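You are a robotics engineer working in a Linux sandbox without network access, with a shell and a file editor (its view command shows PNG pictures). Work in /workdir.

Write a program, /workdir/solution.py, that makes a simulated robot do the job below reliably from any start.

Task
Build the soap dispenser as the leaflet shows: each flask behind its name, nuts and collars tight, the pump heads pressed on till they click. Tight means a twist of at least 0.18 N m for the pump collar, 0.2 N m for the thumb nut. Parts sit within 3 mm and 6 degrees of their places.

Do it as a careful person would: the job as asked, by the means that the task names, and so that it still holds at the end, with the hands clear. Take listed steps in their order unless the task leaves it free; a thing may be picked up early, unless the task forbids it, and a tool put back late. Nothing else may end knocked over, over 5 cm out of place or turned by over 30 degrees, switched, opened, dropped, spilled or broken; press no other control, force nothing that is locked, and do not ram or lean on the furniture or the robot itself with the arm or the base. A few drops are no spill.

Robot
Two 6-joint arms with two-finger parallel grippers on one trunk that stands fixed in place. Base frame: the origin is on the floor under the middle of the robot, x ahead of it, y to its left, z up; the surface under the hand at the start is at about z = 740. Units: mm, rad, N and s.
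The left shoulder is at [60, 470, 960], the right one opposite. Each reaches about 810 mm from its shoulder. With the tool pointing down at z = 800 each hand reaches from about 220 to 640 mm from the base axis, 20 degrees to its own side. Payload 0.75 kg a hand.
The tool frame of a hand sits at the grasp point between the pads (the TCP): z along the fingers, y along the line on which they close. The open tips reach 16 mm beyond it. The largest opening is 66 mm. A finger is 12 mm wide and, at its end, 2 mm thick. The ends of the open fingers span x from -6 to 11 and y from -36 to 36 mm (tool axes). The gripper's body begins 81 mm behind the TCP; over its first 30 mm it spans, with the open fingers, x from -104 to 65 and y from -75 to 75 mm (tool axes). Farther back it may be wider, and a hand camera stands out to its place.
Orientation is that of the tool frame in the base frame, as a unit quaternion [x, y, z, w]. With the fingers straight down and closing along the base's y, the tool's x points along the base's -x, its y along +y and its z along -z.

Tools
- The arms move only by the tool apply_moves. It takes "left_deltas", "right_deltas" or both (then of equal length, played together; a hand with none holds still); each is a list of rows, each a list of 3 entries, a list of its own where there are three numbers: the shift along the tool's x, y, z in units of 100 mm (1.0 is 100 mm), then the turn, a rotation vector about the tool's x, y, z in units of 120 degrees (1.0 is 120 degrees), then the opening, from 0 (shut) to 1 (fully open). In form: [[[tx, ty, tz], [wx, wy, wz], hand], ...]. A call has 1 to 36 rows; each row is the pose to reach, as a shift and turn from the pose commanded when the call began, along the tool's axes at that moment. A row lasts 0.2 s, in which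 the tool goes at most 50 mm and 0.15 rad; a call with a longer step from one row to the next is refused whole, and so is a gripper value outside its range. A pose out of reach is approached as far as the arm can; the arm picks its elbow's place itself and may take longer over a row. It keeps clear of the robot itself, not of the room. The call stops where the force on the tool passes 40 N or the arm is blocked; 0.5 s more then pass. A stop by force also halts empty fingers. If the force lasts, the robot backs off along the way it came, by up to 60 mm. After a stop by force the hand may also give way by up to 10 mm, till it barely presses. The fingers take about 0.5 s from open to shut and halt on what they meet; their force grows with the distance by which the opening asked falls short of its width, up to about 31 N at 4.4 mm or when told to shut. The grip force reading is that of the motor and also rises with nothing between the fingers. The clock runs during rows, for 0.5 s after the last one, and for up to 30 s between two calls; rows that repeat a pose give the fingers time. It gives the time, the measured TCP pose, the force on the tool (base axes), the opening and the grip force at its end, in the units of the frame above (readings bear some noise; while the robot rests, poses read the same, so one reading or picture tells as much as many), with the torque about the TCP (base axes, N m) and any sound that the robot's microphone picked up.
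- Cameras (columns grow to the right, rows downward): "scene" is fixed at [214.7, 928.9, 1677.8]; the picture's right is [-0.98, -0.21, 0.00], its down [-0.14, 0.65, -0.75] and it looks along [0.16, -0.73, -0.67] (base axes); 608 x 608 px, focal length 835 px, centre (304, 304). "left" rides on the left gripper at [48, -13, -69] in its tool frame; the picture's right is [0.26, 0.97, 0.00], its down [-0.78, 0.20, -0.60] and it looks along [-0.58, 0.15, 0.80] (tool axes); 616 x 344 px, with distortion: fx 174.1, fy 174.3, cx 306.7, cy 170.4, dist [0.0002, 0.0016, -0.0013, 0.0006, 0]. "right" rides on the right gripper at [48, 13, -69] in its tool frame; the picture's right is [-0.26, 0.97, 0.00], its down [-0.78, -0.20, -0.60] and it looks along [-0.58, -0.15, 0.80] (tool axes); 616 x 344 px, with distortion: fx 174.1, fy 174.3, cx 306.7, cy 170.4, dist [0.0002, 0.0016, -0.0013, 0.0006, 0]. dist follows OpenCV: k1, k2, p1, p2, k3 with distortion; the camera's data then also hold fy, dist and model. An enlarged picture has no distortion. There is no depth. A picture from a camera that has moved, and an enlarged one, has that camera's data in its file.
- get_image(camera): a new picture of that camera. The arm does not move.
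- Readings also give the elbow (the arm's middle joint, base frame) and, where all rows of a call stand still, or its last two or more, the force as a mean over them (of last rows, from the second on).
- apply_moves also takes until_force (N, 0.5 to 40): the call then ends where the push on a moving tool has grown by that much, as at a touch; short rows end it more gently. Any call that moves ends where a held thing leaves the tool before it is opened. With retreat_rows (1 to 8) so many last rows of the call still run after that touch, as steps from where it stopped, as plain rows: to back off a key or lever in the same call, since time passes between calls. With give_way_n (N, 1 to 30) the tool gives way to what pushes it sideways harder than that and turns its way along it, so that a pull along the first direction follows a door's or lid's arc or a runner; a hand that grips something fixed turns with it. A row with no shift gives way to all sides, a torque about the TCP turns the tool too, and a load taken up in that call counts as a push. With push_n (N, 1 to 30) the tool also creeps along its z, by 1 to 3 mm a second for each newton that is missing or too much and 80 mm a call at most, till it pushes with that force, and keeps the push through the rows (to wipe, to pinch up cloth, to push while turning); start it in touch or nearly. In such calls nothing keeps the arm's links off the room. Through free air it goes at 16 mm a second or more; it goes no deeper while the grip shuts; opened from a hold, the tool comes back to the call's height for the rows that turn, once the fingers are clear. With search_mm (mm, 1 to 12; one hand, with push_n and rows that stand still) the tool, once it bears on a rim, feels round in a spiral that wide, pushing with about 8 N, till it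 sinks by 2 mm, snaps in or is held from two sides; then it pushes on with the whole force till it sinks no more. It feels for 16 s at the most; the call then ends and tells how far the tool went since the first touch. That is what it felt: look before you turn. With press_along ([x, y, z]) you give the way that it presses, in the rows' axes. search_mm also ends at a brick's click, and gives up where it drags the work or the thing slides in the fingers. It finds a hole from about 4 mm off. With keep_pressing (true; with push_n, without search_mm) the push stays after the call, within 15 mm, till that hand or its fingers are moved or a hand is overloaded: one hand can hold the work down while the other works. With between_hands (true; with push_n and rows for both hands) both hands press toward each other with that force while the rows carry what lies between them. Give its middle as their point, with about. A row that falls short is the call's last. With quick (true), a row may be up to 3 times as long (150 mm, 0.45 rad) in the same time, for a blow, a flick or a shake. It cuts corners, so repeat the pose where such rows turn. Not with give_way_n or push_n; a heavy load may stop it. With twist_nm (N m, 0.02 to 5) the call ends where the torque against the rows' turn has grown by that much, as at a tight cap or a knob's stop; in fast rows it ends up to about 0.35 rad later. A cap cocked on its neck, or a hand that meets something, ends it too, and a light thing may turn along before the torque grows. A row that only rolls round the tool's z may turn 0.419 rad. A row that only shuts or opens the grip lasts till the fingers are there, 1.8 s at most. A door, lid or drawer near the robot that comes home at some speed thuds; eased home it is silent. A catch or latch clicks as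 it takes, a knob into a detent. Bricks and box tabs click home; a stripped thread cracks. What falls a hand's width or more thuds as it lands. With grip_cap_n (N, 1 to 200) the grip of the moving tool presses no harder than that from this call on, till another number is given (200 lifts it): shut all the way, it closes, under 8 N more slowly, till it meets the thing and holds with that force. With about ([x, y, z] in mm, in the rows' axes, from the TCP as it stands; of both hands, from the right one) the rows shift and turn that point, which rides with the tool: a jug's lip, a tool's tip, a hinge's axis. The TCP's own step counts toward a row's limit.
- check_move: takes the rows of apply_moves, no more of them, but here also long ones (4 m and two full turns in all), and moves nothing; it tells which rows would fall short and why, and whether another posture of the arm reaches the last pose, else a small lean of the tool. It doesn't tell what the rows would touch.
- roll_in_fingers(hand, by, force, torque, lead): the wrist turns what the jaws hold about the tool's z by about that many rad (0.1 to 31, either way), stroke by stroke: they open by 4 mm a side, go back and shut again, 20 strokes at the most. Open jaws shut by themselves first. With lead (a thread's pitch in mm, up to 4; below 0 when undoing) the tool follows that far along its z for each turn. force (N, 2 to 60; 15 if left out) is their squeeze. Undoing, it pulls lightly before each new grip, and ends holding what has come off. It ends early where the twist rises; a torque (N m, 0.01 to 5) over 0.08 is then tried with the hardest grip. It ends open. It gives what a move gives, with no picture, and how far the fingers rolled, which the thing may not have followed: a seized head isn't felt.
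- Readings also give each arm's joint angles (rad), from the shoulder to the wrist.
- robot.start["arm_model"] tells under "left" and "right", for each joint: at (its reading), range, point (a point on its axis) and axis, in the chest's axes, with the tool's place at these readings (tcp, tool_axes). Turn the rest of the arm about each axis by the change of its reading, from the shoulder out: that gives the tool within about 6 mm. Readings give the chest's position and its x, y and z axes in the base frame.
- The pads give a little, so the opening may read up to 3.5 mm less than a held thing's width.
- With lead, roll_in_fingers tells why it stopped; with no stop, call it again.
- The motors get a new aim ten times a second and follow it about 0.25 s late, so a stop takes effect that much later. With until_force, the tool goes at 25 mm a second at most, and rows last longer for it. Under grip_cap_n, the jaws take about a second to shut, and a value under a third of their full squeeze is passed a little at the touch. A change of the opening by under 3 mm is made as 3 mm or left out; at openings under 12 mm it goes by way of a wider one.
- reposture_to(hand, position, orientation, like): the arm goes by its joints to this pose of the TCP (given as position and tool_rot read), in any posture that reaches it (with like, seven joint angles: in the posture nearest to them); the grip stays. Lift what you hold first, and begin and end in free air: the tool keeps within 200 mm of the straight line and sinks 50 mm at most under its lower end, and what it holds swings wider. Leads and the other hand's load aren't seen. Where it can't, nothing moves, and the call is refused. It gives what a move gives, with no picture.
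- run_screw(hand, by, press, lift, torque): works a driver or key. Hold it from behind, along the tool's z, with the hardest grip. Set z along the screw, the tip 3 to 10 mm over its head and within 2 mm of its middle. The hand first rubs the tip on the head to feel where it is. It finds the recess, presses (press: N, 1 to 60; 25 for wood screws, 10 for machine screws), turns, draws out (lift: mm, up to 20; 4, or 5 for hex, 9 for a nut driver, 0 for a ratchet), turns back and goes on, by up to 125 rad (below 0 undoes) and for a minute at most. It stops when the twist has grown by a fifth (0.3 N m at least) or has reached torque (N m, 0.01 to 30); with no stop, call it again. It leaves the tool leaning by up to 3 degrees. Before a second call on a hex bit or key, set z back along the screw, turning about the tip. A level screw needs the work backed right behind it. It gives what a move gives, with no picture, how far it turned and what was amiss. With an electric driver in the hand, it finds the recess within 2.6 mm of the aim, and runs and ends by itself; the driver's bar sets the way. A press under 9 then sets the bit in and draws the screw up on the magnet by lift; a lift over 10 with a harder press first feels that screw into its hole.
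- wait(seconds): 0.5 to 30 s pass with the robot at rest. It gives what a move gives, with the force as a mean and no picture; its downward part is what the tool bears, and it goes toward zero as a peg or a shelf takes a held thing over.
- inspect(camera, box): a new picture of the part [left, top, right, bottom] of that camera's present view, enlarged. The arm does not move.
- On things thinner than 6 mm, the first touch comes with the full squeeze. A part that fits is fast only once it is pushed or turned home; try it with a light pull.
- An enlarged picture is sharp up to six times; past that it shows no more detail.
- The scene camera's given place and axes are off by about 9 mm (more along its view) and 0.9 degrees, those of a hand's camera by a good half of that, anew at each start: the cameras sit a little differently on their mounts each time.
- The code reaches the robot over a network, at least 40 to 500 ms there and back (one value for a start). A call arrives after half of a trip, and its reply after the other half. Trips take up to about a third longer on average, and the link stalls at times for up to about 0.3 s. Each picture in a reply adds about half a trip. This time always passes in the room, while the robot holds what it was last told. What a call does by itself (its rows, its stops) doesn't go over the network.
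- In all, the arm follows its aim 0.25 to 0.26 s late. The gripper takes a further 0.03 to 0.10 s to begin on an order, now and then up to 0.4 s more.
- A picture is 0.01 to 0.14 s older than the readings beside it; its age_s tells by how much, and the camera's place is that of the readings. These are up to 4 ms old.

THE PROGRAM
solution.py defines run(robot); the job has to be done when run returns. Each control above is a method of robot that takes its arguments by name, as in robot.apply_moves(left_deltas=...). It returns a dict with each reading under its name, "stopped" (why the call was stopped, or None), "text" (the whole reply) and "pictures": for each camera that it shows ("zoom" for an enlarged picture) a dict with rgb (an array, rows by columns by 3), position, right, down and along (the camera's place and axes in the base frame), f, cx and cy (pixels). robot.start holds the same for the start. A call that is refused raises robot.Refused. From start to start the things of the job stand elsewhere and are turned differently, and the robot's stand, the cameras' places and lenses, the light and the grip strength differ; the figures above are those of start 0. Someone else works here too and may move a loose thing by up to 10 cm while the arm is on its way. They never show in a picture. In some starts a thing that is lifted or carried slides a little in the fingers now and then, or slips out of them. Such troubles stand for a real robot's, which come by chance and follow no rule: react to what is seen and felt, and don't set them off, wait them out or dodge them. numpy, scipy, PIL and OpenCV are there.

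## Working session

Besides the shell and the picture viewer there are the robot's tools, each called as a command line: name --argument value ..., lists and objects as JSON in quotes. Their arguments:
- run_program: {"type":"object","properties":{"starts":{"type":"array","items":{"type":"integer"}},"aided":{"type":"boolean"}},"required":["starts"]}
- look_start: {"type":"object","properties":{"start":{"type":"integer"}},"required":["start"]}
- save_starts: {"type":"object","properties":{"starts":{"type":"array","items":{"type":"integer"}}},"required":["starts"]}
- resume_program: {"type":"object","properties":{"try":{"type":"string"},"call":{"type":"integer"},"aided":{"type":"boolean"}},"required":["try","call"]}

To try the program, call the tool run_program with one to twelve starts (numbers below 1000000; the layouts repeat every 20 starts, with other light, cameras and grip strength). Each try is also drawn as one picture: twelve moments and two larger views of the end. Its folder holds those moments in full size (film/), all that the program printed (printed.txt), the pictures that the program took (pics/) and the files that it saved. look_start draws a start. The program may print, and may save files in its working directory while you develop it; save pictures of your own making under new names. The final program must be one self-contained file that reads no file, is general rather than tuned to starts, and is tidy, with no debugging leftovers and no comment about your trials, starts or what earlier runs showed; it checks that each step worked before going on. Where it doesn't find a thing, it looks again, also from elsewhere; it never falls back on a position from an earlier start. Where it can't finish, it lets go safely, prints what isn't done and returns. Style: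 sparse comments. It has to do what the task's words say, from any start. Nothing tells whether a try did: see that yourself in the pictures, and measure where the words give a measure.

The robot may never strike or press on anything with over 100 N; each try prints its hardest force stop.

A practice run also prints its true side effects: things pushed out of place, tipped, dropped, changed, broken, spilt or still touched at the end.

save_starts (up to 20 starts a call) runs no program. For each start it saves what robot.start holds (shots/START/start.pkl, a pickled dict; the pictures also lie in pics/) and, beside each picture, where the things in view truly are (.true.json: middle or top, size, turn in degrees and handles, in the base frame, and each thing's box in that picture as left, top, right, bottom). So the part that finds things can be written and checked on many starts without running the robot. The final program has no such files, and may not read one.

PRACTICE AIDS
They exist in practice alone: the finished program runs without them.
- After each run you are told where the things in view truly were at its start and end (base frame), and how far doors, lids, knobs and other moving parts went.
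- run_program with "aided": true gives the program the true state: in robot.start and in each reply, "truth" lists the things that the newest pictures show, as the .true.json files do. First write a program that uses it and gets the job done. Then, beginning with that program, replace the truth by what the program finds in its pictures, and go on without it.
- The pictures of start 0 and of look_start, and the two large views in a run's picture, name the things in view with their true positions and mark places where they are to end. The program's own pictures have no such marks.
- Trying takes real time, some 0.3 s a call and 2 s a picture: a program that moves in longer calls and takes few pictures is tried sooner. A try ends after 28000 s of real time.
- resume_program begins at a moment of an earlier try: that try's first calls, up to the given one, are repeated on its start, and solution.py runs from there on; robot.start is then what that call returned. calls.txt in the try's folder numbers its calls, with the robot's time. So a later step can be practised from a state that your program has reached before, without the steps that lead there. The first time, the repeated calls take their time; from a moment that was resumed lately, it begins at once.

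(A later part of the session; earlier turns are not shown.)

```bash
cd /workdir; cat src/50_scene.py src/60_plan.py
```

```text
# Seeing the board

FINE = (2.5, 1.5, 1.0, 0.6, 0.4)
COARSE = (6, 5, 4, 3, 2) + FINE
SCATTER = np.random.default_rng(0).normal(size=(600, 6))

# Ranges of lightness, red over green and green over blue, as logarithms relative to the board.
TONES = {'shampoo flask': ((-1.6, -0.7, 0.25), (0.4, -0.15, 1.3)),
         'body wash flask': ((-1.6, 0.33, 0.35), (0.4, 0.9, 1.5)),
         'lotion flask': ((-0.45, 0.02, -0.03), (1.2, 0.2, 0.18)),
         'nut': ((-1.0, 0.0, 0.14), (1.5, 0.45, 1.3)),
         'tray': ((-2.0, -0.03, -0.12), (-0.2, 0.2, 0.1)),
         'head': ((-2.0, -0.06, -0.12), (-0.12, 0.2, 0.1)),
         'yoke': ((-0.4, -0.02, -0.12), (1.5, 0.2, 0.1)),
         'collar': ((-1.0, -0.08, -0.15), (1.5, 0.18, 0.14)),
         'insert': ((-0.6, -0.05, -0.08), (1.5, 0.22, 0.2))}
PERIODS = {'tray': np.pi, 'yoke': np.pi, 'flask': np.pi / 2, 'head': 2 * np.pi}


class Fixture:
    """The stand, or something fixed to the board."""

    def __init__(self, shape):
        self.shape, self.T, self.placed, self.landmark = shape, np.eye(4), shape is BASE, True


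class Thing:
    """A part of the kit. T is None while it is held or not found; a landmark sits at a known place."""

    def __init__(self, kind, name=None, T=None):
        self.kind, self.name, self.T = kind, name or kind, T
        self.placed, self.landmark, self.origin = False, T is not None, T
        self.shape, self.period = SHAPES[kind], PERIODS.get(kind)
        self.skin = self.shape.skin(3.0)
        self.middle, self.top = self.skin[:, 2].mean() * UP, self.skin[:, 2].max() * UP
        self.radius = norm(self.skin[:, :2], axis=1).max()
        self.core = np.random.default_rng(0).choice(self.middle + 0.7 * (self.skin - self.middle), 40, replace=False)

    def settle(self, T, height):
        """Stands the thing upright under where its top was seen."""
        self.T = upright(*apply(T, self.top)[:2], height, yaw_of(T))

    def likeness(self, tones, view, candidates):
        """The share of the thing that has its colour, at each pose in the camera's frame."""
        low, high = TONES[self.name]
        like = np.all((tones > low) & (tones < high), axis=2)
        uv = view.project(apply(candidates, self.core))
        ok = view.inside(uv, 0)
        u, v = np.moveaxis(np.where(ok[..., None], uv + 0.5, 0).astype(int), 2, 0)
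        return (like[v, u] & ok).mean(1)


class Relief:
    """The height of what stands at each place."""
    CELL, CORNER, SIZE = 1.5, np.array([-420.0, -540.0]), (440, 720)

    def __init__(self, skins):
        points = np.vstack(skins)
        tops = np.zeros(self.SIZE, np.float32)
        np.maximum.at(tops, self.cells(points), points[:, 2])
        self.tops = {0: cv2.morphologyEx(tops, cv2.MORPH_CLOSE, np.ones((5, 5), np.uint8))}

    def cells(self, points):
        index = np.round((points[..., :2] - self.CORNER) / self.CELL).astype(int)
        return tuple(index[..., k].clip(0, self.SIZE[k] - 1) for k in (0, 1))

    def height(self, points, margin):
        """The highest top within margin of each point."""
        if margin not in self.tops:
            size = 2 * round(margin / self.CELL) + 1
            self.tops[margin] = cv2.dilate(self.tops[0], cv2.getStructuringElement(cv2.MORPH_ELLIPSE, (size, size)))
        return self.tops[margin][self.cells(points)]


def calibrate_mount(arm, view):
    """Finds where the camera sits on the hand from the fingers in its picture."""
    shape, T = fingers(arm.width), inv(arm.mount)
    candidates = T @ twist(grid(*[span(11, 1.5)] * 3, [0], [0], [0]))
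    T = candidates[rate(view, shape, T, [], candidates, 1.5).argmax()]
    return fit([view], shape, T, [], np.eye(4), [5, 5, 5, 0.02, 0.02, 0.02], (4, 3) + FINE)


def best_fit(views, shape, T, others, frame, spread, enough=0.82):
    """Fits from T and from the likeliest poses round it, until one fit finds enough edges."""
    spread = spread if np.ndim(spread) == 2 else np.diag(np.square(spread))
    best = fit(views, shape, T, others, frame, spread, FINE)
    if best.share < enough:
        candidates = frame @ twist(SCATTER @ np.linalg.cholesky(spread).T) @ inv(frame) @ T
        score = sum(rate(view, shape, T, others, candidates, 1.3 if view.f < 260 else 2.5) for view in views)
        for C in candidates[np.argsort(-score)[:3]]:
            best = max(best, fit(views, shape, C, others, frame, spread, FINE[1:], T), key=lambda seen: seen.share)
    return best


def fit_lengthwise(views, shape, T, others, frame, spread, enough):
    """Fits a long thing, whose sides also fit where it lies well off along them."""
    best = best_fit(views, shape, T, others, frame, spread, enough)
    slid = [fit(views, shape, C, others, C, [0.01, 1, 0.01, 1e-4, 1e-4, 1e-4], FINE[2:])
            for C in best.T @ upright(0, span(45, 2), 0)]
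    tried = [(inv(T) @ best.T)[1, 3]]
    for option in sorted(slid, key=lambda seen: -seen.merit):
        y = (inv(T) @ option.T)[1, 3]
        if len(tried) < 4 and np.abs(y - tried).min() > 2.5:
            tried.append(y)
            other = best_fit(views, shape, T @ pose((0, y, 0)), others, frame, spread, enough)
            if other.merit > 1.1 * best.merit and other.share > best.share + 0.025:
                best = other
    return best


def search(views, shape, T, others, offsets, tries, reaches):
    """Fits from the likeliest of many poses far round T."""
    candidates = T @ twist(offsets)
    score, fits = rate(views[0], shape, T, others, candidates, 2.5), []
    for _ in range(tries):
        C = candidates[score.argmax()]
        fits.append(fit(views, shape, C, others, np.eye(4), [25, 25, 25, 0.07, 0.07, 0.07], reaches))
        score[norm(candidates[:, :3, 3] - C[:3, 3], axis=1) < 2.5 * reaches[0]] = -1
    return max(fits, key=lambda seen: seen.share)


class Scene:
    def __init__(self):
        self.stand, self.rack, self.board = Fixture(BASE), Fixture(RACK), Fixture(BOARD)
        self.things = [Thing('tray'), *[Thing('flask', name) for name in FLASKS], Thing('yoke', T=YOKE_REST),
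                       *[Thing('insert', T=T) for T in RACK_PLACES],
                       *[Thing(kind) for kind in 2 * ['nut'] + 3 * ['head'] + 3 * ['collar']]]

    def standing(self, but=()):
        return [thing for thing in self.things if thing.T is not None and thing not in but]

    def loose(self, name):
        return [thing for thing in self.things if thing.name == name and not thing.placed]

    def holders(self, thing):
        """The free places that are made to hold such a thing."""
        places = [self.board.T @ T for T in {'yoke': [YOKE_REST], 'insert': RACK_PLACES}.get(thing.kind, ())]
        if thing.kind == 'insert':
            places += [upright(0, y, INSERT_SEAT) for y in POCKETS]
        taken = [other.T for other in self.standing() if other.kind == thing.kind]
        return [T for T in places if all(norm((T - U)[:3, 3]) > 15 for U in taken)]

    def relief(self, but=()):
        fixed = [BASE_SKIN, apply(self.board.T, BOARD_SKIN)]
        return Relief(fixed + [apply(thing.T, thing.skin) for thing in self.standing(but)])

    def landmarks(self):
        return [self.stand, self.rack, self.board] + [thing for thing in self.things if thing.landmark]

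    def blockers(self, arm, sought):
        """What may hide the sought things from the arm's camera."""
        to_camera, hand = inv(arm.camera), inv(arm.mount)
        others = [(fingers(arm.width), hand, 1.0)]
        if arm.held and arm.held not in sought:
            others.append((arm.held.shape, hand @ arm.load, 1.0))
        return others + [(other.shape, to_camera @ other.T, -0.25 if other.landmark else 0.5)
                         for other in [self.stand, self.rack] + self.standing() if other not in sought]

    @staticmethod
    def noise(arm, seen):
        """The covariance of a sighting, in the hand's frame."""
        R, p = arm.mount[:3, :3], arm.mount[:3, 3]
        to_hand = np.block([[R, np.cross(p, R.T).T], [np.zeros((3, 3)), R]])
        return to_hand @ (4 * seen.cov + np.diag([0.15] * 3 + [0.001] * 3) ** 2) @ to_hand.T

    def take_in(self, arm, seen, on_stand=True):
        """Refines the calibration; where that shifts the board, what lies on it goes along."""
        calibration = arm.calibration
        calibration.update(arm.q, inv(arm.mount @ seen.T), self.noise(arm, seen), on_stand)
        motion = calibration.board(calibration.state) @ inv(self.board.T)
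        for thing in [self.board, self.rack] + [thing for thing in self.standing() if not on_plate(thing.T)]:
            thing.T = motion @ thing.T

    def locate(self, arm, views):
        """Searches the pictures for the board with the stand, wherever it is."""
        marks = self.landmarks()
        offsets = grid(span(140, 7), span(160, 7), [0], [0], [0], span(rad(16), rad(4)))
        group = Group([(mark.shape, mark.T) for mark in marks])
        return search(views, group, inv(arm.camera), self.blockers(arm, marks), offsets, 6, COARSE)

    def sight(self, arm, views, marks):
        """Fits landmarks near where they are expected and, if that works, refines the calibration."""
        group, on_stand = Group([(mark.shape, mark.T) for mark in marks]), self.stand in marks
        T, others = inv(arm.camera), self.blockers(arm, marks)
        spread = 2 * arm.calibration.spread(arm.q, on_stand) + np.diag([0.7, 0.7, 0.7, 0.002, 0.002, 0.002]) ** 2
        seen = best_fit(views, group, T, others, inv(arm.mount), spread)
        seen = fit(views, group, seen.T, others, np.eye(4), [4, 4, 4, 0.015, 0.015, 0.015], FINE[-2:], T)
        if on_stand and arm.calibration.loose and seen.share < 0.72 and seen.count > 40:
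            offsets = grid(span(30, 3), span(30, 3), [0], [0], [0], span(rad(8), rad(2)))
            afar = search(views, group, T, others, offsets, 2, COARSE[3:])
            level = lean_of(arm.camera @ afar.T) < 0.025 and abs(apply(arm.camera @ afar.T, PIVOT)[2] - PIVOT[2]) < 4
            if level and afar.share > max(seen.share + 0.08, 0.65) and afar.count > 120:
                arm.calibration.loosen(10)
                self.take_in(arm, afar)
                return True
        miss = untwist(arm.mount @ seen.T @ arm.hand)
        if miss @ inv(spread + self.noise(arm, seen)) @ miss < 16:
            good = seen.count > 80 and seen.share > 0.62 or seen.count > 35 and seen.share > 0.8
        else:
            good = seen.count > 150 and seen.share > 0.82
        if good:
            self.take_in(arm, seen, on_stand)
        return good

    def sight_each(self, arm, views):
        """Sights the board and then the stand; tells whether the stand was found."""
        arm.calibration.loosen(0.3)
        self.sight(arm, views, [mark for mark in self.landmarks() if not mark.placed])
        return self.sight(arm, views, [mark for mark in self.landmarks() if mark.placed])

    def match(self, arm, views, thing, T, frame, spread):
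        """Fits a thing near T. All poses, the fit's too, are in the stand's frame."""
        to_camera, others = inv(arm.camera), self.blockers(arm, [thing])
        method = fit_lengthwise if thing.radius > 50 else best_fit
        seen = method(views, thing.shape, to_camera @ T, others, to_camera @ frame, spread, 0.88)
        seen.T = arm.camera @ seen.T
        return seen

    def match_resting(self, arm, views, thing, T, shift=3.0, height=1.2, lean=0.004):
        turn = 0.15 if thing.kind == 'head' else 0.7 * shift / thing.radius if thing.period else 0.001
        return self.match(arm, views, thing, T, pose(T[:3, 3]), [shift, shift, height, lean, lean, turn])

    def visible(self, arm, view, points):
        X = apply(inv(arm.camera), points)
        shown = view.inside(view.project(X)) & (X[:, 2] > 30)
        shown[shown] = ~fingers(arm.width).hides(arm.mount[:3, 3], apply(arm.mount, X[shown]), 1.0)
        return shown

    def tones(self, arm, view):
        board = apply(self.board.T, grid(np.arange(-235, 70, 10), span(330, 10), [BOARD_TOP]))
        uv = view.project(apply(inv(arm.camera), board[self.visible(arm, view, board)])).astype(int)
        level = np.log(view.tone - 37)
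        level -= np.median(level[uv[:, 1], uv[:, 0]] if len(uv) > 20 else level.reshape(-1, 3), axis=0)
        return np.dstack([level.mean(2), level[..., 0] - level[..., 1], level[..., 1] - level[..., 2]])

    def candidates(self, arm, views, thing):
        """The likeliest poses of the thing among the free places that the first view shows."""
        view, to_camera, tones = views[0], inv(arm.camera), self.tones(arm, views[0])
        distinct = [T for T in self.holders(thing) if self.visible(arm, view, apply(T, thing.core)).mean() > 0.5]
        if thing.kind == 'insert':
            return distinct
        step = 3.0 if thing.radius < 20 else 4.0
        spots = grid(np.arange(-280, 120, step), span(420, step))
        spots = apply(self.board.T, np.c_[spots, floor_at(*spots.T)])
        spots = spots[self.visible(arm, view, spots + thing.middle)]
        spots = spots[(self.relief([thing]).height(spots, 6) < BOARD_TOP) | under_rack(spots, 12)]
        found = []
        for yaw in np.arange(0, thing.period, 7 / thing.radius) if thing.period else [0.0]:
            poses = upright(*spots.T, yaw)
            like = thing.likeness(tones, view, to_camera @ poses)
            poses, like = poses[like > 0.45], like[like > 0.45]
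            cells = np.unique(np.round(poses[:, :2, 3] / 90), axis=0, return_inverse=True)[1].ravel()
            for cell in np.unique(cells):
                here = np.flatnonzero(cells == cell)
                C = to_camera @ poses[here]
                score = rate(view, thing.shape, C[len(C) // 2], [], C, 1.3, 90) + 0.1 * like[here]
                found += [(score[k], poses[here[k]]) for k in np.argsort(-score)[:12]]
        for _, T in sorted(found, key=lambda entry: -entry[0]):
            if len(distinct) < 4 and all(np.abs(apply(T, thing.core) - apply(U, thing.core)).max() > 9 for U in distinct):
                distinct.append(T)
        return distinct


# Planning

class Grasps:
    """How a kind of part is handled.

    grips lists where the fingertips close on it, with the azimuth; poses are the hand's, by tilt and grip.
    Heights count from its seat: it is free at clear, meets a rim at entry and may be let go below slack.
    play is how far to the side of the seat it may come to rest.
    """
    TIPS = np.array([2.0, 0.0, 16.0])

    def __init__(self, grips, width, spare, clear, entry, slack, play=4.5,
                 tilts=(10, 20, 30, 37, 44), best_tilt=35, last_resort=()):
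        self.width, self.opening, self.least = width, width + 2 * spare, max(width - 4.5, 0.8)
        self.clear, self.entry, self.slack, self.play = clear, entry, slack, play
        self.poses = np.array([[aim(point, rad(azimuth), rad(tilt), self.TIPS) for point, azimuth in grips]
                               for tilt in tilts + last_resort])
        self.bias = np.array([[((tilt - best_tilt) / 25) ** 2] for tilt in tilts] + [[6]] * len(last_resort))


def all_round(z):
    return [((0, 0, z), azimuth) for azimuth in range(0, 360, 10)]


DETOUR_COST = 2.5
STEEP = (10, 20, 30, 37, 44, 52, 60)
GRASPS = {
    'tray': Grasps([((x, -42 * m, 7), 90 * m) for x in (-19.8, 19.8) for m in (-1, 1)],
                   width=2.5, spare=8, clear=20, entry=4.3, slack=2.6, play=2.6, best_tilt=20),
    'flask': Grasps(all_round(99), width=24, spare=8, clear=52, entry=35.3, slack=5, play=2.6, tilts=STEEP, best_tilt=30),
    'yoke': Grasps([((0, 0, -0.5), 90), ((0, 0, -0.5), -90)],
                   width=41.4, spare=7, clear=40, entry=24, slack=6, play=2.6, tilts=(30, 37, 44), best_tilt=40),
    'nut': Grasps(all_round(6), width=26.3, spare=6, clear=24, entry=7.1, slack=3),
    'insert': Grasps(all_round(107.5), width=13.9, spare=8, clear=115, entry=36, slack=5, tilts=STEEP),
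    'collar': Grasps(all_round(6), width=33.4, spare=5, clear=32, entry=11, slack=2.8, last_resort=(53,)),
    'head': Grasps([grip for grip in all_round(12) if abs(grip[1] % 180 - 90) > 50],
                   width=24.9, spare=6, clear=28, entry=10.4, slack=2.8)}


def reach_cost(arm, H):
    q = arm.calibration.joints(H)
    waist, shoulder, elbow, forearm, wrist, _ = np.moveaxis(q, -1, 0)
    across_trunk = (waist + 0.5 * shoulder - 1.66) / 0.08
    cost = sum(np.maximum(x, 0) ** 2 for x in (across_trunk, (1.0 - elbow) / 0.4, abs(forearm) / 1.3, (0.6 - wrist) / 0.3))
    return np.where(np.all((q > LOW_LIMITS) & (q < HIGH_LIMITS), axis=-1), cost, np.inf)


def room_cost(relief, H, opening):
    """A cost for how near the hand comes to things at each pose and on its way up."""
    skin, out = hand_skin(opening), way_out(H)
    points = apply(H, skin)
    points += under_rack(points, 16)[..., None] * (out[:, None] + 14 * UP)
    points[..., 2] -= 0.8 + 0.04 * (16 - skin[:, 2])
    sideways = out.any(1) & (H[:, 1, 1] < np.cos(rad(35)))
    cost = np.where((points[..., 2].min(1) < BOARD_TOP) | sideways, np.inf, 0.0)
    for margin, penalty in ((1.5, np.inf), (3, 3.0), (6, 1.5), (9, 0.8), (15, 0.4)):
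        cost[np.any(points[..., 2] < relief.height(points, margin), axis=1)] += penalty
    return cost


def pose_cost(arm, relief, H, opening, clear):
    flat = H.reshape(-1, 4, 4)
    cost = np.maximum(reach_cost(arm, flat), reach_cost(arm, raised(flat, clear)))
    free = np.isfinite(cost)
    if free.any():
        cost[free] += room_cost(relief, flat[free], opening)
    return cost.reshape(H.shape[:-2])


class Move:
    """One arm takes a thing with the hand at grasp, in the thing's frame, and sets it down at target.

    That is its final place if the move is direct.
    """

    def __init__(self, cost, thing=None, arm=None, grasp=None, target=None, direct=True):
        self.cost, self.thing, self.arm, self.grasp, self.target, self.direct = cost, thing, arm, grasp, target, direct


def plan_move(arm, relief, thing, source, target):
    grasps = GRASPS[thing.kind]
    taking = pose_cost(arm, relief, source @ grasps.poses, grasps.opening, grasps.clear) + grasps.bias
    if not np.isfinite(taking).any():
        return Move(np.inf)
    if thing.period is None:
        setting = pose_cost(arm, relief, target @ grasps.poses, grasps.opening, grasps.clear)
        tilt = np.argmin(taking.min(1) + setting.min(1))
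        take, put = taking[tilt].argmin(), setting[tilt].argmin()
        return Move(taking[tilt, take] + setting[tilt, put], thing, arm, grasps.poses[tilt, take],
                    target @ upright(0, 0, 0, rad(10) * (put - take)))
    moves = []
    for yaw in np.arange(0, 6.28, thing.period):
        turned = target @ upright(0, 0, 0, yaw)
        cost = taking + pose_cost(arm, relief, turned @ grasps.poses, grasps.opening, grasps.clear)
        moves.append(Move(cost.min(), thing, arm, grasps.poses[np.unravel_index(cost.argmin(), cost.shape)], turned))
    return min(moves, key=lambda move: move.cost)


def resting_places(scene, relief, thing):
    """Where the thing can be set down for a while, to change hands or grips."""
    if thing.kind == 'insert':
        return [T for T in scene.holders(thing) if on_plate(T)]
    yaws = np.arange(0, thing.period, np.pi / 4) if thing.period else [0.0]
    places = [upright(x, y, BOARD_TOP, yaw) for x, y, yaw in grid((-190, -140), (-130, -40, 40, 130), yaws)]
    return [T for T in places if relief.height(apply(T, thing.skin), 15).max() < BOARD_TOP]


def plan(scene, arms, thing, target):
    """The first move on the cheapest way to the target."""
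    relief = scene.relief([thing])

    def best(source, end):
        return min((plan_move(arm, relief, thing, source, end) for arm in arms), key=lambda move: move.cost)

    move = best(thing.T, target)
    if move.cost > DETOUR_COST + 0.5:
        places = [T for T in resting_places(scene, relief, thing) if norm((T - target)[:3, 3]) > 10]
        for rest, T in sorted(((best(T, target).cost + DETOUR_COST, T) for T in places), key=lambda entry: entry[0]):
            if rest >= move.cost:
                break
            first = best(thing.T, T)
            first.cost, first.direct = first.cost + rest, False
            move = min(move, first, key=lambda option: option.cost)
    return move


def plan_strokes(scene, arms, thing, seat):
    """The grasp from which a clockwise stroke goes best, with the angle of that stroke."""
    relief, grasps, options = scene.relief([thing]), GRASPS[thing.kind], []
    for arm in arms:
        cost = pose_cost(arm, relief, seat @ grasps.poses, grasps.opening, 10) + 0.5 * grasps.bias
        worst = cost
        for steps in range(1, 13):
            worst = np.maximum(worst, np.roll(cost, steps, axis=1))
            grasp = grasps.poses[np.unravel_index(worst.argmin(), worst.shape)]
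            options.append((Move(worst.min() + 25 / steps, thing, arm, grasp, seat), rad(10) * steps))
    return min(options, key=lambda option: option[0].cost)
```

```bash
cd /workdir; cat src/70_work.py src/80_job.py src/90_run.py
```

```text
# Handling parts

LEFT_KINDS, RIGHT_KINDS = ('tray', 'flask'), ('nut', 'head', 'collar')
SNUG, TIGHT, BARELY_TIGHT = 0.15, 0.28, 0.22


class Worker:
    """The two arms and what they know of the board."""

    def __init__(self, robot):
        self.scene = Scene()
        self.arms = self.left, self.right = Arm(robot, 'left'), Arm(robot, 'right')
        self.active, self.stand_seen = None, False

    def use(self, arm):
        """Clears the other arm out of the way."""
        if self.active is not arm:
            other = self.right if arm is self.left else self.left
            self.park(other)
            arm.calibration.adopt(other.calibration)
            self.active = arm

    def park(self, arm):
        q = arm.chain.inverse(aim((330, -480 * arm.chain.sign, 1050), 0, 0))
        if np.abs(arm.q - q).max() > 0.1:
            self.travel(arm, arm.calibration.hand(q))

    def travel(self, arm, H):
        """Goes up, over everything and down to the hand pose H."""
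        relief, start = self.scene.relief(), arm.hand
        skin = hand_skin(max(arm.width, arm.opening))[::3]
        if arm.held:
            skin = np.vstack([skin, apply(arm.load, arm.held.skin)])
        tall = any(thing.kind == 'flask' and not thing.placed and thing is not arm.held for thing in self.scene.things)
        floor = NECK_TOP if tall else 780
        for level in range(780, 1200, 15):
            ends = [raised(T, max(0, level - apply(T, skin)[:, 2].min())) for T in (start, H)]
            over = np.linspace(arm.joints(ends[0]), arm.joints(ends[1]), 25)
            points = apply(np.array([arm.calibration.hand(q) for q in over]), skin)
            if np.all(points[..., 2] > np.maximum(relief.height(points, 24), floor) + 22):
                break
        arm.move(arm.line(start, ends[0]) + [over[-1]] + arm.line(ends[1], H), 32)

    def look(self, arm, points):
        """Pictures of the whole view and of the points, after which the calibration is fresh."""
        views = [arm.picture(), arm.picture(points)]
        self.stand_seen = self.scene.sight_each(arm, views)
        return views

    def view_from(self, arm, spot, azimuth, tilt, distance):
        """Turns the camera on a spot; azimuth counts from straight ahead toward the other arm."""
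        self.use(arm)
        arm.opening = FULL_WIDTH
        anchor = arm.mount[:3, 3] * (1, 0, 1) + distance * np.array([-0.24, 0, 0.97])
        self.travel(arm, aim(spot, arm.chain.sign * rad(azimuth), rad(tilt), anchor))

    def calibrate(self, arm):
        """Finds the stand, the camera's place on the hand and the joints' offsets."""
        scene, side = self.scene, -arm.chain.sign
        for spot in ((-40, 0, 770), (-80, 60 * side, 770), (0, -30 * side, 790)):
            self.view_from(arm, spot, 25, 20, 370)
            views = [arm.picture(), arm.picture(grid((-160, 80), (-200, 200), [770]))]
            mount = calibrate_mount(arm, views[0])
            if mount.share > 0.75:
                arm.mount = inv(mount.T)
                seen = scene.locate(arm, views)
                if seen.share > 0.66 and seen.count > 500:
                    scene.take_in(arm, seen)
                    break
        else:
            return False
        for spot, azimuth, tilt, distance in (((-20, 0, 790), 45, 35, 260), ((-20, 60 * side, 790), 5, 35, 260),
                                              ((-130, 0, 760), 20, 8, 310)):
            self.view_from(arm, spot, azimuth, tilt, distance)
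            views = [arm.picture(), arm.picture(np.array(spot) + grid((-90, 90), (-120, 120), [0]))]
            scene.sight(arm, views, scene.landmarks())
        return True

    def survey(self, arm, spot, azimuth, tilt, wanted):
        """Checks the loose things in view, and searches for the missing ones of the wanted kinds."""
        scene = self.scene
        self.view_from(arm, spot, azimuth, tilt, 310)
        views = self.look(arm, np.array(spot) + grid((-110, 110), (-130, 130), [0]))
        for thing in scene.standing():
            near = norm((thing.T - arm.camera)[:3, 3]) < 420
            if near and not thing.placed and scene.visible(arm, views[0], apply(thing.T, thing.core)).all():
                seen = scene.match_resting(arm, views, thing, thing.T, 2.0)
                if seen.share < 0.7 and seen.count > 0:
                    seen = self.examine(arm, thing, thing.T)
                    if seen.share < 0.55 and seen.count > 0:
                        thing.T, thing.landmark = None, False
        missed = set()
        for thing in scene.things:
            if thing.T is None and thing.kind in wanted and thing.name not in missed:
                for T in scene.candidates(arm, views, thing):
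                    seen = self.examine(arm, thing, T)
                    if seen.share > 0.7 and seen.count > 60:
                        thing.T = upright(*seen.T[:2, 3], T[2, 3], yaw_of(seen.T))
                        break
                else:
                    missed.add(thing.name)

    def examine(self, arm, thing, T):
        return self.scene.match_resting(arm, [arm.picture(apply(T, thing.skin))], thing, T)

    def find(self, name):
        """Looks from one place after another until loose things of this name have been seen."""
        wanted = self.scene.loose(name)
        kind = wanted[0].kind
        near = [(arm, (-130, -240 * arm.chain.sign, 760), 10, 8) for arm in self.arms]
        far = [(arm, (-20, -245 * arm.chain.sign, 790), 10, 18) for arm in self.arms]
        middle = [(arm, (-150, -30 * arm.chain.sign, 760), 25, 10) for arm in self.arms]
        aslant = [(arm, (-60, -280 * arm.chain.sign, 770), 50, 10) for arm in self.arms]
        places = (far + near if kind in ('flask', 'insert') else near + far) + middle + aslant
        known = [thing.T[:2, 3] for thing in wanted if thing.T is not None]
        if known:
            places.sort(key=lambda place: norm(place[1][:2] - np.mean(known, axis=0)))
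        else:
            places.sort(key=lambda place: (place[0] is self.left) != (kind in LEFT_KINDS))
        for arm, spot, azimuth, tilt in places:
            self.survey(arm, spot, azimuth, tilt, (LEFT_KINDS if arm is self.left else RIGHT_KINDS) + (kind,))
            found = [thing for thing in wanted if thing.T is not None]
            if found:
                return found
        raise Trouble(f'no {name} was found')

    def reach_for(self, move):
        """Brings the open fingers round the thing."""
        arm, thing, grasps = move.arm, move.thing, GRASPS[move.thing.kind]
        self.use(arm)
        arm.opening = grasps.opening
        over = min(thing.skin[:, 2].max() - apply(move.grasp, Grasps.TIPS)[2] + 6, 25)
        aside = pose(way_out(thing.T @ move.grasp))
        self.travel(arm, aside @ raised(thing.T @ move.grasp, over + 32))
        for close in (False, True):
            views = self.look(arm, apply(thing.T, thing.skin))
            seen = self.scene.match_resting(arm, views, thing, thing.T, 2.0 if close else 3.0)
            if seen.share < 0.62 or seen.count < 40:
                thing.T, thing.landmark = None, False
                raise Trouble(f'the {thing.name} is not where it was')
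            thing.T = seen.T if lean_of(thing.T) > 0.03 else upright(*seen.T[:3, 3], yaw_of(seen.T))
            if not close:
                above = raised(thing.T @ move.grasp, over)
                arm.move(arm.line(arm.hand, aside @ above, above), 10)
        arm.lower(Grasps.TIPS, apply(thing.T @ move.grasp, Grasps.TIPS), 1.4)

    @staticmethod
    def clasp(arm, thing):
        grasps = GRASPS[thing.kind]
        arm.calibration.loosen(0.6)
        arm.grip(0)
        if not grasps.least < arm.width < grasps.width + 1.5:
            arm.grip(grasps.opening)
            raise Trouble(f'the fingers missed the {thing.name}')

    def take(self, move):
        arm, thing = move.arm, move.thing
        self.reach_for(move)
        miss = inv(arm.hand) @ thing.T @ move.grasp
        self.clasp(arm, thing)
        centred = pose(apply(miss, Grasps.TIPS) * (1, 0, 1), rot_y(rotvec(miss[:3, :3])[1])) @ pose(-Grasps.TIPS)
        arm.held, arm.load, arm.clicked = thing, centred @ inv(move.grasp), False
        if not on_plate(thing.T):
            thing.origin = inv(self.scene.board.T) @ pose(way_out(arm.hand)) @ thing.T
        thing.T, thing.landmark = None, False
        arm.lift(GRASPS[thing.kind].clear)

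    def check_load(self, arm):
        """Sees how the thing sits in the fingers, where it may have slid; tells whether it was found there."""
        thing = arm.held
        views = self.look(arm, apply(arm.hand @ arm.load, thing.skin))
        side = np.array([0.3, 0.004]) if thing.kind == 'tray' else np.array([1, 0.02])
        axis, fits = arm.load[:3, 2] * (thing.kind in ('head', 'flask')), []
        roll = np.r_[np.cross(arm.load[:3, 3] - Grasps.TIPS, axis), axis]
        for shift, turn in ((2, 0.05), (6, 0.2)):
            spread = np.diag([shift, side[0], shift, side[1], turn, side[1]]) ** 2 + turn ** 2 * np.outer(roll, roll)
            fits.append(self.scene.match(arm, views, thing, arm.hand @ arm.load, arm.hand @ pose(Grasps.TIPS), spread))
            if fits[0].share > 0.72:
                break
        seen = max(fits, key=lambda seen: seen.share)
        if seen.share > 0.56:
            arm.load = inv(arm.hand) @ seen.T
        return seen.share > 0.56

    def hover(self, arm, target):
        """Lines the held thing up over the target; tells whether it was seen in the fingers.

        Where it hides the stand, the hand looks from aside first.
        """
        def over(back, up):
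            return pose((-back, 0, GRASPS[arm.held.kind].clear + up)) @ target @ inv(arm.load)

        self.travel(arm, over(55 * (arm.held.kind == 'yoke' and on_plate(target)), 14))
        self.check_load(arm)
        if on_plate(target) and not self.stand_seen:
            arm.move(arm.line(arm.hand, over(70, 25)), 15)
            self.check_load(arm)
        arm.move(arm.line(arm.hand, over(0, 10), over(0, 0)), 8)
        seen = self.check_load(arm)
        if arm.held.period:
            arm.turn_to(target @ inv(arm.load), Grasps.TIPS, 1.5)
        return seen

    def centre_on(self, arm, hosts, target):
        """The target, moved onto the tops of the parts that take the held thing, as they stand now."""
        views = [arm.picture(apply(hosts[0].T, hosts[0].top) + grid((-12, 12), (-12, 12), (-35, 0)))]
        for host in hosts:
            seen = self.scene.match_resting(arm, views, host, host.T, 1.2, 0.5)
            if seen.share > 0.7 and seen.count > 30:
                host.settle(seen.T, host.T[2, 3])
        x, y = np.average([host.T[:2, 3] for host in hosts], axis=0, weights=(2, 1)[:len(hosts)])
        return upright(x, y, target[2, 3], yaw_of(target))

    @staticmethod
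    def wiggle(arm, point, size):
        """Slides a blocked thing round in a spiral, outward and back; tells whether it has dropped."""
        start, out = apply(arm.hand, point), arm.outward()
        turn = np.linspace(0, 8 * np.pi, 33)[1:, None]
        swell = np.sin(turn / 8)
        offsets = swell * (size * np.cos(turn) * np.cross(UP, out) + (0.8 + 0.3 * size) * np.sin(turn) * out)
        yaws = swell * rad(0.27 * size) * np.sin(0.6 * turn)
        arm.nudge(*about(start, upright(*offsets.T, *yaws.T)))
        return apply(arm.hand, point)[2] < start[2] - 1.8

    def feel_in(self, arm, target, entry):
        """Lowers the held thing by feel; tells whether it went home."""
        kind, slack = arm.held.kind, GRASPS[arm.held.kind].slack
        lead = apply(inv(arm.load), Grasps.TIPS) * (1, 1, 0) if kind == 'tray' else 70 * UP * (kind == 'insert')
        point, goal = apply(arm.load, lead), apply(target, lead)
        # The tray goes in with its gripped corner well inside the rails and is then drawn against them.
        corner = np.sign(goal - target[:3, 3]) * (1, 1, 0) * (kind == 'tray' and entry > 0)
        aimed = goal - 1.2 * corner
        arm.calibration.loosen(1.5)
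        height = arm.lower(point, aimed, -3, entry)
        for size in (4, 6.5, 9.5):
            if entry and slack < height < entry + 6:
                if self.wiggle(arm, point, size):
                    height = arm.lower(point, aimed, -3, entry)
                else:
                    arm.shift(0.65 * (aimed - apply(arm.hand, point)) * (1, 1, 0))
        if height < slack and corner.any():
            for _ in range(5):
                arm.shift(0.55 * (goal + 3 * corner - apply(arm.hand, point)) * (1, 1, 0) - 0.5 * UP)
        return height < slack

    def let_go(self, arm, thing):
        arm.relax()
        arm.grip(GRASPS[thing.kind].opening)
        if arm.held:
            arm.held, thing.T = None, arm.hand @ arm.load
        arm.lift(35)

    def set_down(self, move, hosts=()):
        """Tries the target and places close round it until the held thing goes home; a head has to click."""
        arm, kind, fitted = move.arm, move.thing.kind, on_plate(move.target)
        entry = GRASPS[kind].entry if fitted or kind == 'insert' else 0
        for x, y in (0, 0), (0, 0), (1.4, 0), (-1.4, 0), (0, 1.4), (0, -1.4):
            if not self.hover(arm, move.target) and move.direct:
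                return False
            if hosts and move.direct:
                move.target = self.centre_on(arm, hosts, move.target)
            if self.feel_in(arm, pose((x, y, 0)) @ move.target, entry):
                if kind != 'head' or not fitted or self.press(arm):
                    return True
        return False

    def put_back(self, arm):
        """Sets the held thing down where it came from or, if that is out of reach, at another free place."""
        thing, scene = arm.held, self.scene
        places = np.array([scene.board.T @ thing.origin] + resting_places(scene, scene.relief(), thing))
        place = places[np.isfinite(reach_cost(arm, places @ inv(arm.load))).argmax()]
        self.set_down(Move(0, thing, arm, inv(arm.load), place, direct=False))
        self.let_go(arm, thing)
        self.sits(arm, thing, place)

    def sits(self, arm, thing, seat):
        """Looks where the thing has come to rest, if need be from a second place; tells whether that is the seat."""
        left, play, tray = thing.T, GRASPS[thing.kind].play, thing.kind == 'tray'
        for afar in (True,) if tray else (False, True):
            if afar:
                self.view_from(arm, apply(seat, thing.middle), 25, 25, 170 + thing.radius)
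            views = self.look(arm, np.vstack([apply(T, thing.skin) for T in (seat, left)]))
            if tray:
                seen = self.scene.match(arm, views, thing, seat, seat, [1.5, 1.5, 1.5, 0.015, 0.04, 0.012])
            else:
                seen = self.scene.match_resting(arm, views, thing, seat, 1.5, 1.0)
            if seen.share < 0.85:
                other = self.scene.match_resting(arm, views, thing, left, 3.0, 3.0, 0.06)
                seen = other if other.share > seen.share + 0.08 else seen
            thing.T = seen.T if seen.share > 0.55 and seen.count > 30 else None
            off = inv(seat) @ seen.T
            rise = apply(off, thing.skin * (1, 1, 0))[:, 2].max()
            if thing.T is not None and np.abs(off[:2, 3]).max() < play and rise < 2.7 and lean_of(off) < 0.06:
                thing.settle(seen.T, seat[2, 3])
                return True
        return False

    def back_off(self):
        """After a mishap: finds out whether the hand still holds anything, and lifts it."""
        arm = self.active
        if arm.held:
            arm.grip(0)
            if arm.width < GRASPS[arm.held.kind].least:
                arm.held = None
        if not arm.held:
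            arm.grip(min(max(arm.width + 10, arm.opening), FULL_WIDTH))
        arm.lift(35)

    def screw(self, thing, seat, turns):
        """Turns a nut or collar down, stroke by stroke, until it withstands the tightening twist."""
        move, stroke = plan_strokes(self.scene, self.arms, thing, seat)
        arm, grasps = move.arm, GRASPS[thing.kind]
        if not np.isfinite(move.cost):
            raise Trouble(f'no hand can turn the {thing.name}')
        thing.T = pose(thing.T[:3, 3])
        self.reach_for(move)
        home, dip, turned, snug, slips = thing.T[:2, 3], 3.0, 0.0, False, 0
        while turned < 2 * np.pi * turns:
            self.clasp(arm, thing)
            H, axis, tight = arm.hand, thing.T[:3, 3], max(TIGHT - 0.03 * slips, BARELY_TIGHT)
            angle, pace, limit = (min(stroke, 0.8), 0.05, tight) if snug else (stroke, 0.14, SNUG)
            # Each stroke bears down a little and draws the stand back to where it was.
            path = arm.arc(H, axis, -angle, np.r_[(home - axis[:2]).clip(-4, 4), -dip])
            stopped = not arm.play(arm.rows(path, turn=pace), twist_nm=limit)
            if stopped and snug:
                break
            angle = wrap(azimuth_of(thing.T @ move.grasp) - azimuth_of(arm.hand))
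            dip = np.clip(dip + 0.7 * (arm.hand - H)[2, 3], 3, 7)
            if stopped:
                arm.relax()
            else:
                slips = slips + 1 if snug else 0
            turned, snug = turned + max(angle, 0.3), stopped
            arm.grip(grasps.opening)
            turned_grasp = about(axis, upright(0, 0, 0, -angle)) @ thing.T @ move.grasp
            arm.move(arm.arc(turned_grasp, axis, angle), turn=0.14, trust=0.6)
            seen = self.scene.match_resting(arm, [arm.picture(apply(thing.T, thing.skin))], thing, thing.T, 1.0, 2.0)
            if seen.share > 0.6:
                thing.T = pose(seen.T[:3, 3])
            arm.lower(Grasps.TIPS, apply(thing.T @ move.grasp, Grasps.TIPS), 2.0)
        self.let_go(arm, thing)
        return turned < 2 * np.pi * turns

    @staticmethod
    def press(arm):
        """Presses the held head straight down, harder and harder until it clicks."""
        rest, push = arm.q + arm.lead(arm.q, np.zeros(6)), arm.strain(arm.load[:3, 3], -UP)
        try:
            for force in (8, 14, 19, 23, 27, 31, 35):
                if arm.clicked:
                    break
                arm.play([rest + (force - 2) * push, rest + force * push])
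            arm.play([rest + part * force * push for part in (0.7, 0.4, 0.1)])
        except Trouble:
            if not arm.clicked:
                raise
        return arm.clicked


# The job

NUT_START, NUT_SEAT, COLLAR_START, COLLAR_SEAT, HEAD_SEAT = 865.0, 859.1, 872.9, 866.9, 898.2
MIDDLE_FIRST = (1, 0, 2)


class Job(Worker):
    def __init__(self, robot):
        super().__init__(robot)
        self.mishaps = Trouble, robot.Refused
        self.seats = {}

    def persist(self, attempt, tries, failure):
        """Repeats an attempt until it succeeds."""
        troubled = False
        for _ in range(tries):
            try:
                if troubled:
                    self.back_off()
                troubled = False
                if attempt():
                    return
            except self.mishaps as mishap:
                troubled = True
                print('Trying again:', mishap)
        raise Trouble(failure)

    def put(self, name, seat, *hosts):
        """Brings a loose part of this name to the seat, which lies on the hosts; a head is pressed on as well."""
        move = None

        def attempt():
            nonlocal move
            if not self.active.held:
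                choices = [move.thing] if move and move.thing.T is not None else self.find(name)
                move = min((plan(self.scene, self.arms, thing, seat) for thing in choices), key=lambda m: m.cost)
                if not np.isfinite(move.cost):
                    move = None
                    raise Trouble(f'no hand can take the {name}')
                self.take(move)
            arm, thing = move.arm, move.thing
            if not self.set_down(move, hosts):
                self.put_back(arm)
                return False
            self.let_go(arm, thing)
            return (self.sits(arm, thing, move.target) or thing.kind == 'head') and move.direct

        self.persist(attempt, 8, f'the {name} did not go into its place')
        thing = move.thing
        thing.placed, thing.landmark = True, thing.kind in ('flask', 'yoke')
        self.seats[thing] = move.target
        return thing

    def tighten(self, thing, height, turns):
        seat = upright(*thing.T[:2, 3], height)

        def attempt():
            if thing.T is None:
                thing.T = seat
            tight = self.screw(thing, seat, turns + 2)
            return self.sits(self.active, thing, seat) and tight

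        self.persist(attempt, 4, f'the {thing.name} did not get tight')
        self.seats[thing] = seat

    def point_spout(self, head):
        """Turns a head that does not point over the tray."""
        seat = self.seats[head]

        def attempt():
            if head.T is None:
                head.T = seat
            elif abs(yaw_of(head.T)) < rad(2.5):
                return True
            relief = self.scene.relief([head])
            move = min((plan_move(arm, relief, head, head.T, seat) for arm in self.arms), key=lambda m: m.cost)
            self.reach_for(move)
            arm = move.arm
            self.clasp(arm, head)
            for _ in range(4):
                arm.turn_to(upright(0, 0, 0, -yaw_of(head.T)) @ arm.hand, Grasps.TIPS)
                halfway = blend(head.T, pose(head.T[:3, 3]), 0.5)
                seen = self.scene.match_resting(arm, self.look(arm, apply(seat, head.skin)), head, halfway, 1.5)
                if seen.share < 0.6 or abs(yaw_of(seen.T)) < rad(2):
                    break
                head.T = seen.T
            self.let_go(arm, head)
            self.sits(arm, head, seat)
            return head.T is not None and abs(yaw_of(head.T)) < rad(3.5)

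        self.persist(attempt, 4, 'a spout does not point over the tray')

    def placed(self, kind):
        """The parts of this kind on the stand, from left to right."""
        return sorted((thing for thing in self.seats if thing.kind == kind), key=lambda thing: -self.seats[thing][1, 3])

    def find_stand(self):
        for arm in (self.right, self.left):
            self.persist(lambda: self.calibrate(arm), 2, f'the {arm.side} camera did not find the stand')

    def set_tray(self):
        self.put('tray', upright(TRAY_X, 0, PLATE_TOP))

    def set_flasks(self):
        for name, y in zip(FLASKS, POCKETS):
            self.put(name, upright(0, y, PLATE_TOP))

    def set_yoke(self):
        x, y = 0.7 * np.mean([flask.T[:2, 3] for flask in self.placed('flask')], axis=0)
        self.put('yoke', upright(x, y, POST_TOP))

    def screw_nuts(self):
        for y in STUDS:
            self.tighten(self.put('nut', upright(0, y, NUT_START)), NUT_SEAT, 6)

    def set_inserts(self):
        for flask in self.placed('flask'):
            self.put('insert', upright(*flask.T[:2, 3], INSERT_SEAT), flask)

    def screw_collars(self):
        for k in MIDDLE_FIRST:
            flask, insert = self.placed('flask')[k], self.placed('insert')[k]
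            self.tighten(self.put('collar', upright(*flask.T[:2, 3], COLLAR_START), insert, flask), COLLAR_SEAT, 3)

    def press_heads(self):
        for k in MIDDLE_FIRST:
            insert, collar = self.placed('insert')[k], self.placed('collar')[k]
            self.point_spout(self.put('head', upright(*collar.T[:2, 3], HEAD_SEAT), insert, collar))

    def clear_hands(self):
        for arm in self.arms:
            self.park(arm)

    def give_up(self):
        """Sets down what the hand still holds and takes both hands away."""
        try:
            self.back_off()
            if self.active.held:
                self.put_back(self.active)
            self.clear_hands()
        except self.mishaps as mishap:
            print('The hands are not clear:', mishap)

    def steps(self):
        return [('finding the stand', self.find_stand), ('the drip tray', self.set_tray), ('the flasks', self.set_flasks),
                ('the yoke', self.set_yoke), ('the thumb nuts', self.screw_nuts), ('the pump inserts', self.set_inserts),
                ('the collars', self.screw_collars), ('the pump heads', self.press_heads), ('clearing the hands', self.clear_hands)]


def run(robot):
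    job = Job(robot)
    steps = job.steps()
    for k, (_, step) in enumerate(steps):
        try:
            step()
        except job.mishaps as mishap:
            print('Giving up:', mishap)
            print('Not done:', ', '.join(name for name, _ in steps[k:]))
            job.give_up()
            return
    print('The soap dispenser is built.')
```

```bash
cd /workdir; cat w/dv.py; cat w/build.py; cat w/tr.py | head -60; cat w/e7.py
```

```text
# development layer: logging, overlays, checkpoints
import pickle,time,base64,zlib,traceback
np.set_printoptions(precision=1,suppress=True,linewidth=200)
_p=print
DV=dict(n=0,clock=0,k=0,t0=time.time())
def print(*a): _p('[%d %.0fs]'%(DV['n'],DV['clock']),*a,file=open('out.txt','a'),flush=True)
def T6(T): return untwist(T)*[1,1,1,57.3,57.3,57.3]
def v3(x): return ' '.join('%.1f'%a for a in x)
class Counting:
    def __init__(s,r): s.r=r;s.start=r.start;s.Refused=r.Refused
    def __getattr__(s,name):
        f=getattr(s.r,name)
        def g(**k):
            t0=time.time();rep=f(**k);DV[name]=DV.get(name,0)+time.time()-t0;DV['n']+=1;DV['clock']=rep.get('clock',DV['clock'])
            if DV['clock']>2600: raise RuntimeError('sim time cap')
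            if 'truth' in rep: DV['truth']=rep['truth']
            t=rep.get('text','')
            if name!='inspect':
                open('calls.log','a').write('#%d %s %s\n%s\n'%(DV['n'],name,{a:(len(b) if 'deltas' in a else b) for a,b in k.items()},t))
            for l in t.split('\n'):
                if 'heard' in l or name!='inspect' and not l.startswith(('clock','left_','right_','chest')) and 'joints allow' not in l and l.strip(): print('   TEXT',l[:150])
            return rep
        return g
def overlay(view,shape,T,others,tag):
    im=(255*(view.rgb[:,:,::-1]/255.)**.7).astype('uint8').copy()
    P,D,n=seen_edges(shape,T,others)
    for u,v in np.round(view.outline(apply(T,P),D@T[:3,:3].T,n,4)[1]).astype(int): im[v,u:u+2]=(0,0,255)
    DV['k']+=1;cv2.imwrite('o%04d_%d_%s.jpg'%(DV['n'],DV['k']%10,tag),im,[1,85])
_match=Scene.match
def match(self,arm,views,thing,T,frame,spread):
    seen=_match(self,arm,views,thing,T,frame,spread)
    if not DV.get('survey') or len(views)==1:
        print('  match',thing.name,'%.2f/%d'%(seen.share,seen.count),v3(T6(inv(frame)@seen.T@inv(T)@frame)),'@',v3(T[:3,3]))
        overlay(views[-1],thing.shape,inv(arm.camera)@seen.T,self.blockers(arm,[thing]),thing.kind)
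    return seen
Scene.match=match
_sight=Scene.sight;_noise=Scene.noise
def noise(arm,seen): DV['seen']=seen;return _noise(arm,seen)
Scene.noise=staticmethod(noise)
def sight(self,arm,views,marks):
    H=arm.hand;lo=arm.calibration.loose;g=_sight(self,arm,views,marks);s=DV['seen'];st=self.stand in marks;c=arm.calibration.state
    print('  sight',arm.side,g,'SB'[not st]+'L'*int(lo and st),'%.2f/%d'%(s.share,s.count),v3(apply(arm.hand,(0,0,30))-apply(H,(0,0,30))),'|',v3(T6(arm.hand@inv(H))[3:]),('| slid '+v3([c[18],c[19],deg(c[20])]))*st)
    if not g and st and s.count>60: overlay(views[0],Group([(m.shape,m.T) for m in marks]),s.T,self.blockers(arm,marks),'bad')
    return g
Scene.sight=sight
def trace(cls,name,before=None,after=None):
    f=getattr(cls,name);static=isinstance(cls.__dict__.get(name),staticmethod)
    def g(*a,**k):
        b=a if static else a[1:]
        if before: print(name,before(*b))
        r=f(*a,**k)
        if after: print(name,'->',r,after(*b))
        return r
    setattr(cls,name,staticmethod(g) if static else g)
def ft(A): return 'F %s T %s'%(v3(A.reply[A.side+'_ft_force']),A.reply[A.side+'_wrist_torque'])
trace(Worker,'reach_for',lambda m:'%s %s cost %.1f direct %s tilt %.0f az %.0f at %s'%(m.thing.name,m.arm.side,m.cost,m.direct,deg(np.arccos(-m.grasp[2,2])),deg(azimuth_of(m.thing.T@m.grasp)),v3(m.thing.T[:3,3])),
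      lambda m:v3(apply(m.arm.hand,Grasps.TIPS)-apply(m.thing.T@m.grasp,Grasps.TIPS)))
trace(Worker,'take',None,lambda m:'width %.1f'%m.arm.width)
trace(Worker,'sits',None,lambda A,th,seat:'%s %s'%(th.name,'lost' if th.T is None else v3(T6(inv(seat)@th.T))))
trace(Worker,'press',None,lambda A:v3(T6(A.hand@A.load))+' '+ft(A))
trace(Worker,'back_off',lambda:'')
trace(Worker,'screw',None,lambda th,*a:th.name)
trace(Job,'put',lambda name,seat,*h:'%s %s ========'%(name,v3(seat[:3,3])))
_survey=Worker.survey
def survey(self,arm,spot,*a):
    print('survey',arm.side,spot);DV['survey']=1
    try: _survey(self,arm,spot,*a)
    finally: DV['survey']=0
Worker.survey=survey
_feel=Worker.feel_in;_nudge=Arm.nudge;_play=Arm.play
def nudge(self,*a):
    _nudge(self,*a)
    if DV.get('feel') is not None: DV['tr']+='|'+'w'*(len(a)>1)+v3(apply(self.hand,DV['feel'][1])-DV['feel'][0])+' f%.0f'%self.push
Arm.nudge=nudge
def play(self,*a,**k):
    a0=azimuth_of(self.hand);p0=apply(self.hand,Grasps.TIPS);r=_play(self,*a,**k)
    if 'twist_nm' in k: print('  stroke %.2f'%k['twist_nm'],r,'%.0f'%deg(wrap(a0-azimuth_of(self.hand))),'tips',v3(p0),'>',v3(apply(self.hand,Grasps.TIPS)-p0),ft(self),self.width)
    return r
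Arm.play=play
trace(Worker,'put_back',lambda A:'TEXT')
_centre=Worker.centre_on
def centre_on(self,arm,hosts,target):
    T=_centre(self,arm,hosts,target);print('  centre',v3((T-target)[:2,3]));return T
Worker.centre_on=centre_on
def feel_in(self,arm,target,entry):
    p=apply(inv(arm.load),Grasps.TIPS)*(1,1,0) if arm.held.kind=='tray' else 70*UP*(arm.held.kind=='insert')
    print('  pose err',v3(T6(inv(target)@arm.hand@arm.load)),'az %.0f'%deg(azimuth_of(arm.hand)));DV['feel']=apply(target,p),apply(arm.load,p);DV['tr']='';r=None
    try: r=_feel(self,arm,target,entry);return r
    finally: DV['feel']=None;print('  feel',arm.held.kind,r,DV['tr'],'rot',v3(T6(inv(target)@arm.hand@arm.load)[3:]))
Worker.feel_in=feel_in
def checkpoint(W,tag):
    th=W.scene.things;ix=lambda t:None if t is None else th.index(t)
    st=dict(n=DV['n'],things=[{k:v for k,v in t.__dict__.items() if k in('T','placed','landmark','origin')} for t in th],board=W.scene.board.T,active=W.active and W.active.side,seats={ix(t):T for t,T in W.seats.items()},tag=tag,
      arms=[dict({k:getattr(A,k) for k in('command','opening','load','size','mount','q','width','clicked','push')},held=ix(A.held),cal={k:getattr(A.calibration,k) for k in('start','last','state','cov')},lens=(A.lens.f,A.lens.centre)) for A in W.arms])
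    pickle.dump(st,open('ck_%s.pkl'%tag,'wb'));print('CHECKPOINT',tag,DV['n'])
def worker(robot):
    robot=Counting(robot)
    if 'STATE' not in globals(): return Job(robot)
    st=pickle.loads(zlib.decompress(base64.b64decode(STATE)))
    st=min(st,key=lambda s:sum(np.abs(Chain(sd).forward(a['q'])[:3,3]-robot.start[sd+'_position']).max() for sd,a in zip(('left','right'),s['arms'])))
    W=Job.__new__(Job);W.scene=Scene();DV['n']=st['n'];W.arms=[];W.mishaps=Trouble,robot.Refused;DV['tag']=st['tag']
    W.scene.board.T=W.scene.rack.T=st['board'];W.stand_seen=False
    W.seats={W.scene.things[i]:T for i,T in st['seats'].items()}
    for t,d in zip(W.scene.things,st['things']): t.__dict__.update(d)
    for side,d in zip(('left','right'),st['arms']):
        A=Arm.__new__(Arm);A.robot,A.side,A.chain=robot,side,Chain(side);A.__dict__.update(d)
        A.held=None if d['held'] is None else W.scene.things[d['held']]
        A.calibration=Calibration(A.chain,np.eye(4));A.calibration.__dict__.update(d['cal'])
        A.lens=View.__new__(View);A.lens.f,A.lens.centre=d['lens'];A.reply=robot.start;W.arms.append(A)
    W.left,W.right=W.arms;W.active=st['active'] and getattr(W,st['active']);return W
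def steps(W,skip=()):
    S=W.steps();names=[f.__name__ for _,f in S]
    for _,f in S[names.index(DV['tag'])+1 if 'tag' in DV else 0:]:
        if f.__name__ in skip: continue
        try: f()
        except Trouble as t:
            print('STEP FAILED',f.__name__,t)
            W.give_up();return
        checkpoint(W,f.__name__)
def main(W): steps(W)
def run(robot):
    try: main(worker(robot))
    except Exception: print(traceback.format_exc())
    print('END real %.0f'%(time.time()-DV['t0']),'moves %.0f pics %.0f'%(DV.get('apply_moves',0),DV.get('inspect',0)))
import glob,sys,base64,zlib,pickle
s=''.join(open(f).read() for f in sorted(glob.glob('/workdir/src/*.py')))
st=[pickle.load(open(f,'rb')) for f in sys.argv[1:] if f.endswith('.pkl')]
if st: s+='\nSTATE=%r\n'%base64.b64encode(zlib.compress(pickle.dumps(st)));print('calls',[a['n'] for a in st])
for f in sys.argv[1:]:
    if f.endswith('.py'): s+='\n\n'+open(f).read()
compile(s,'s','exec');open('/workdir/solution.py','w').write(s)
exec(open('/workdir/w/lib.py').read())
R={int(f.split('start')[1][:2]):pickle.load(open(f,'rb')) for f in sorted(glob.glob('/workdir/runs/022_*/tray.pkl'))}
class A: pass
def setup(r):
    S=Scene();a=A();a.camera=r['camera'];a.mount=r['mount'];a.width=r['width'];a.held=None;a.hand=a.camera@inv(a.mount)
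    return S,a,[View(p) for p in r['pics']],S.things[0]
def T6(T): return untwist(T)*[1,1,1,57.3,57.3,57.3]
# tray only, saving the raw views of each tray match
_m2=Scene.match;REC=[]
def match2(self,arm,views,thing,T,frame,spread):
    seen=_m2(self,arm,views,thing,T,frame,spread)
    if thing.kind=='tray':
        REC.append(dict(n=DV['n'],pics=[dict(rgb=v.rgb,f=v.f,cx=v.centre[0]+.5,cy=v.centre[1]+.5,position=[0,0,0],right=[1,0,0],down=[0,1,0],along=[0,0,1]) for v in views],camera=arm.camera,mount=arm.mount,width=arm.width,held=arm.held is thing,T=T,frame=frame,spread=spread,seen=seen.T,share=seen.share))
    return seen
Scene.match=match2
def main(W):
    W.find_stand();W.set_tray();A=W.active;t=W.scene.things[0]
    for az,tilt,d in((25,25,255),(10,5,230)):
        W.view_from(A,(TRAY_X,0,773),az,tilt,d);V=W.look(A,apply(t.T,t.skin));W.scene.match_resting(A,V,t,t.T,1.5,1.0)
    pickle.dump(REC,open('tray.pkl','wb'));W.clear_hands()
```

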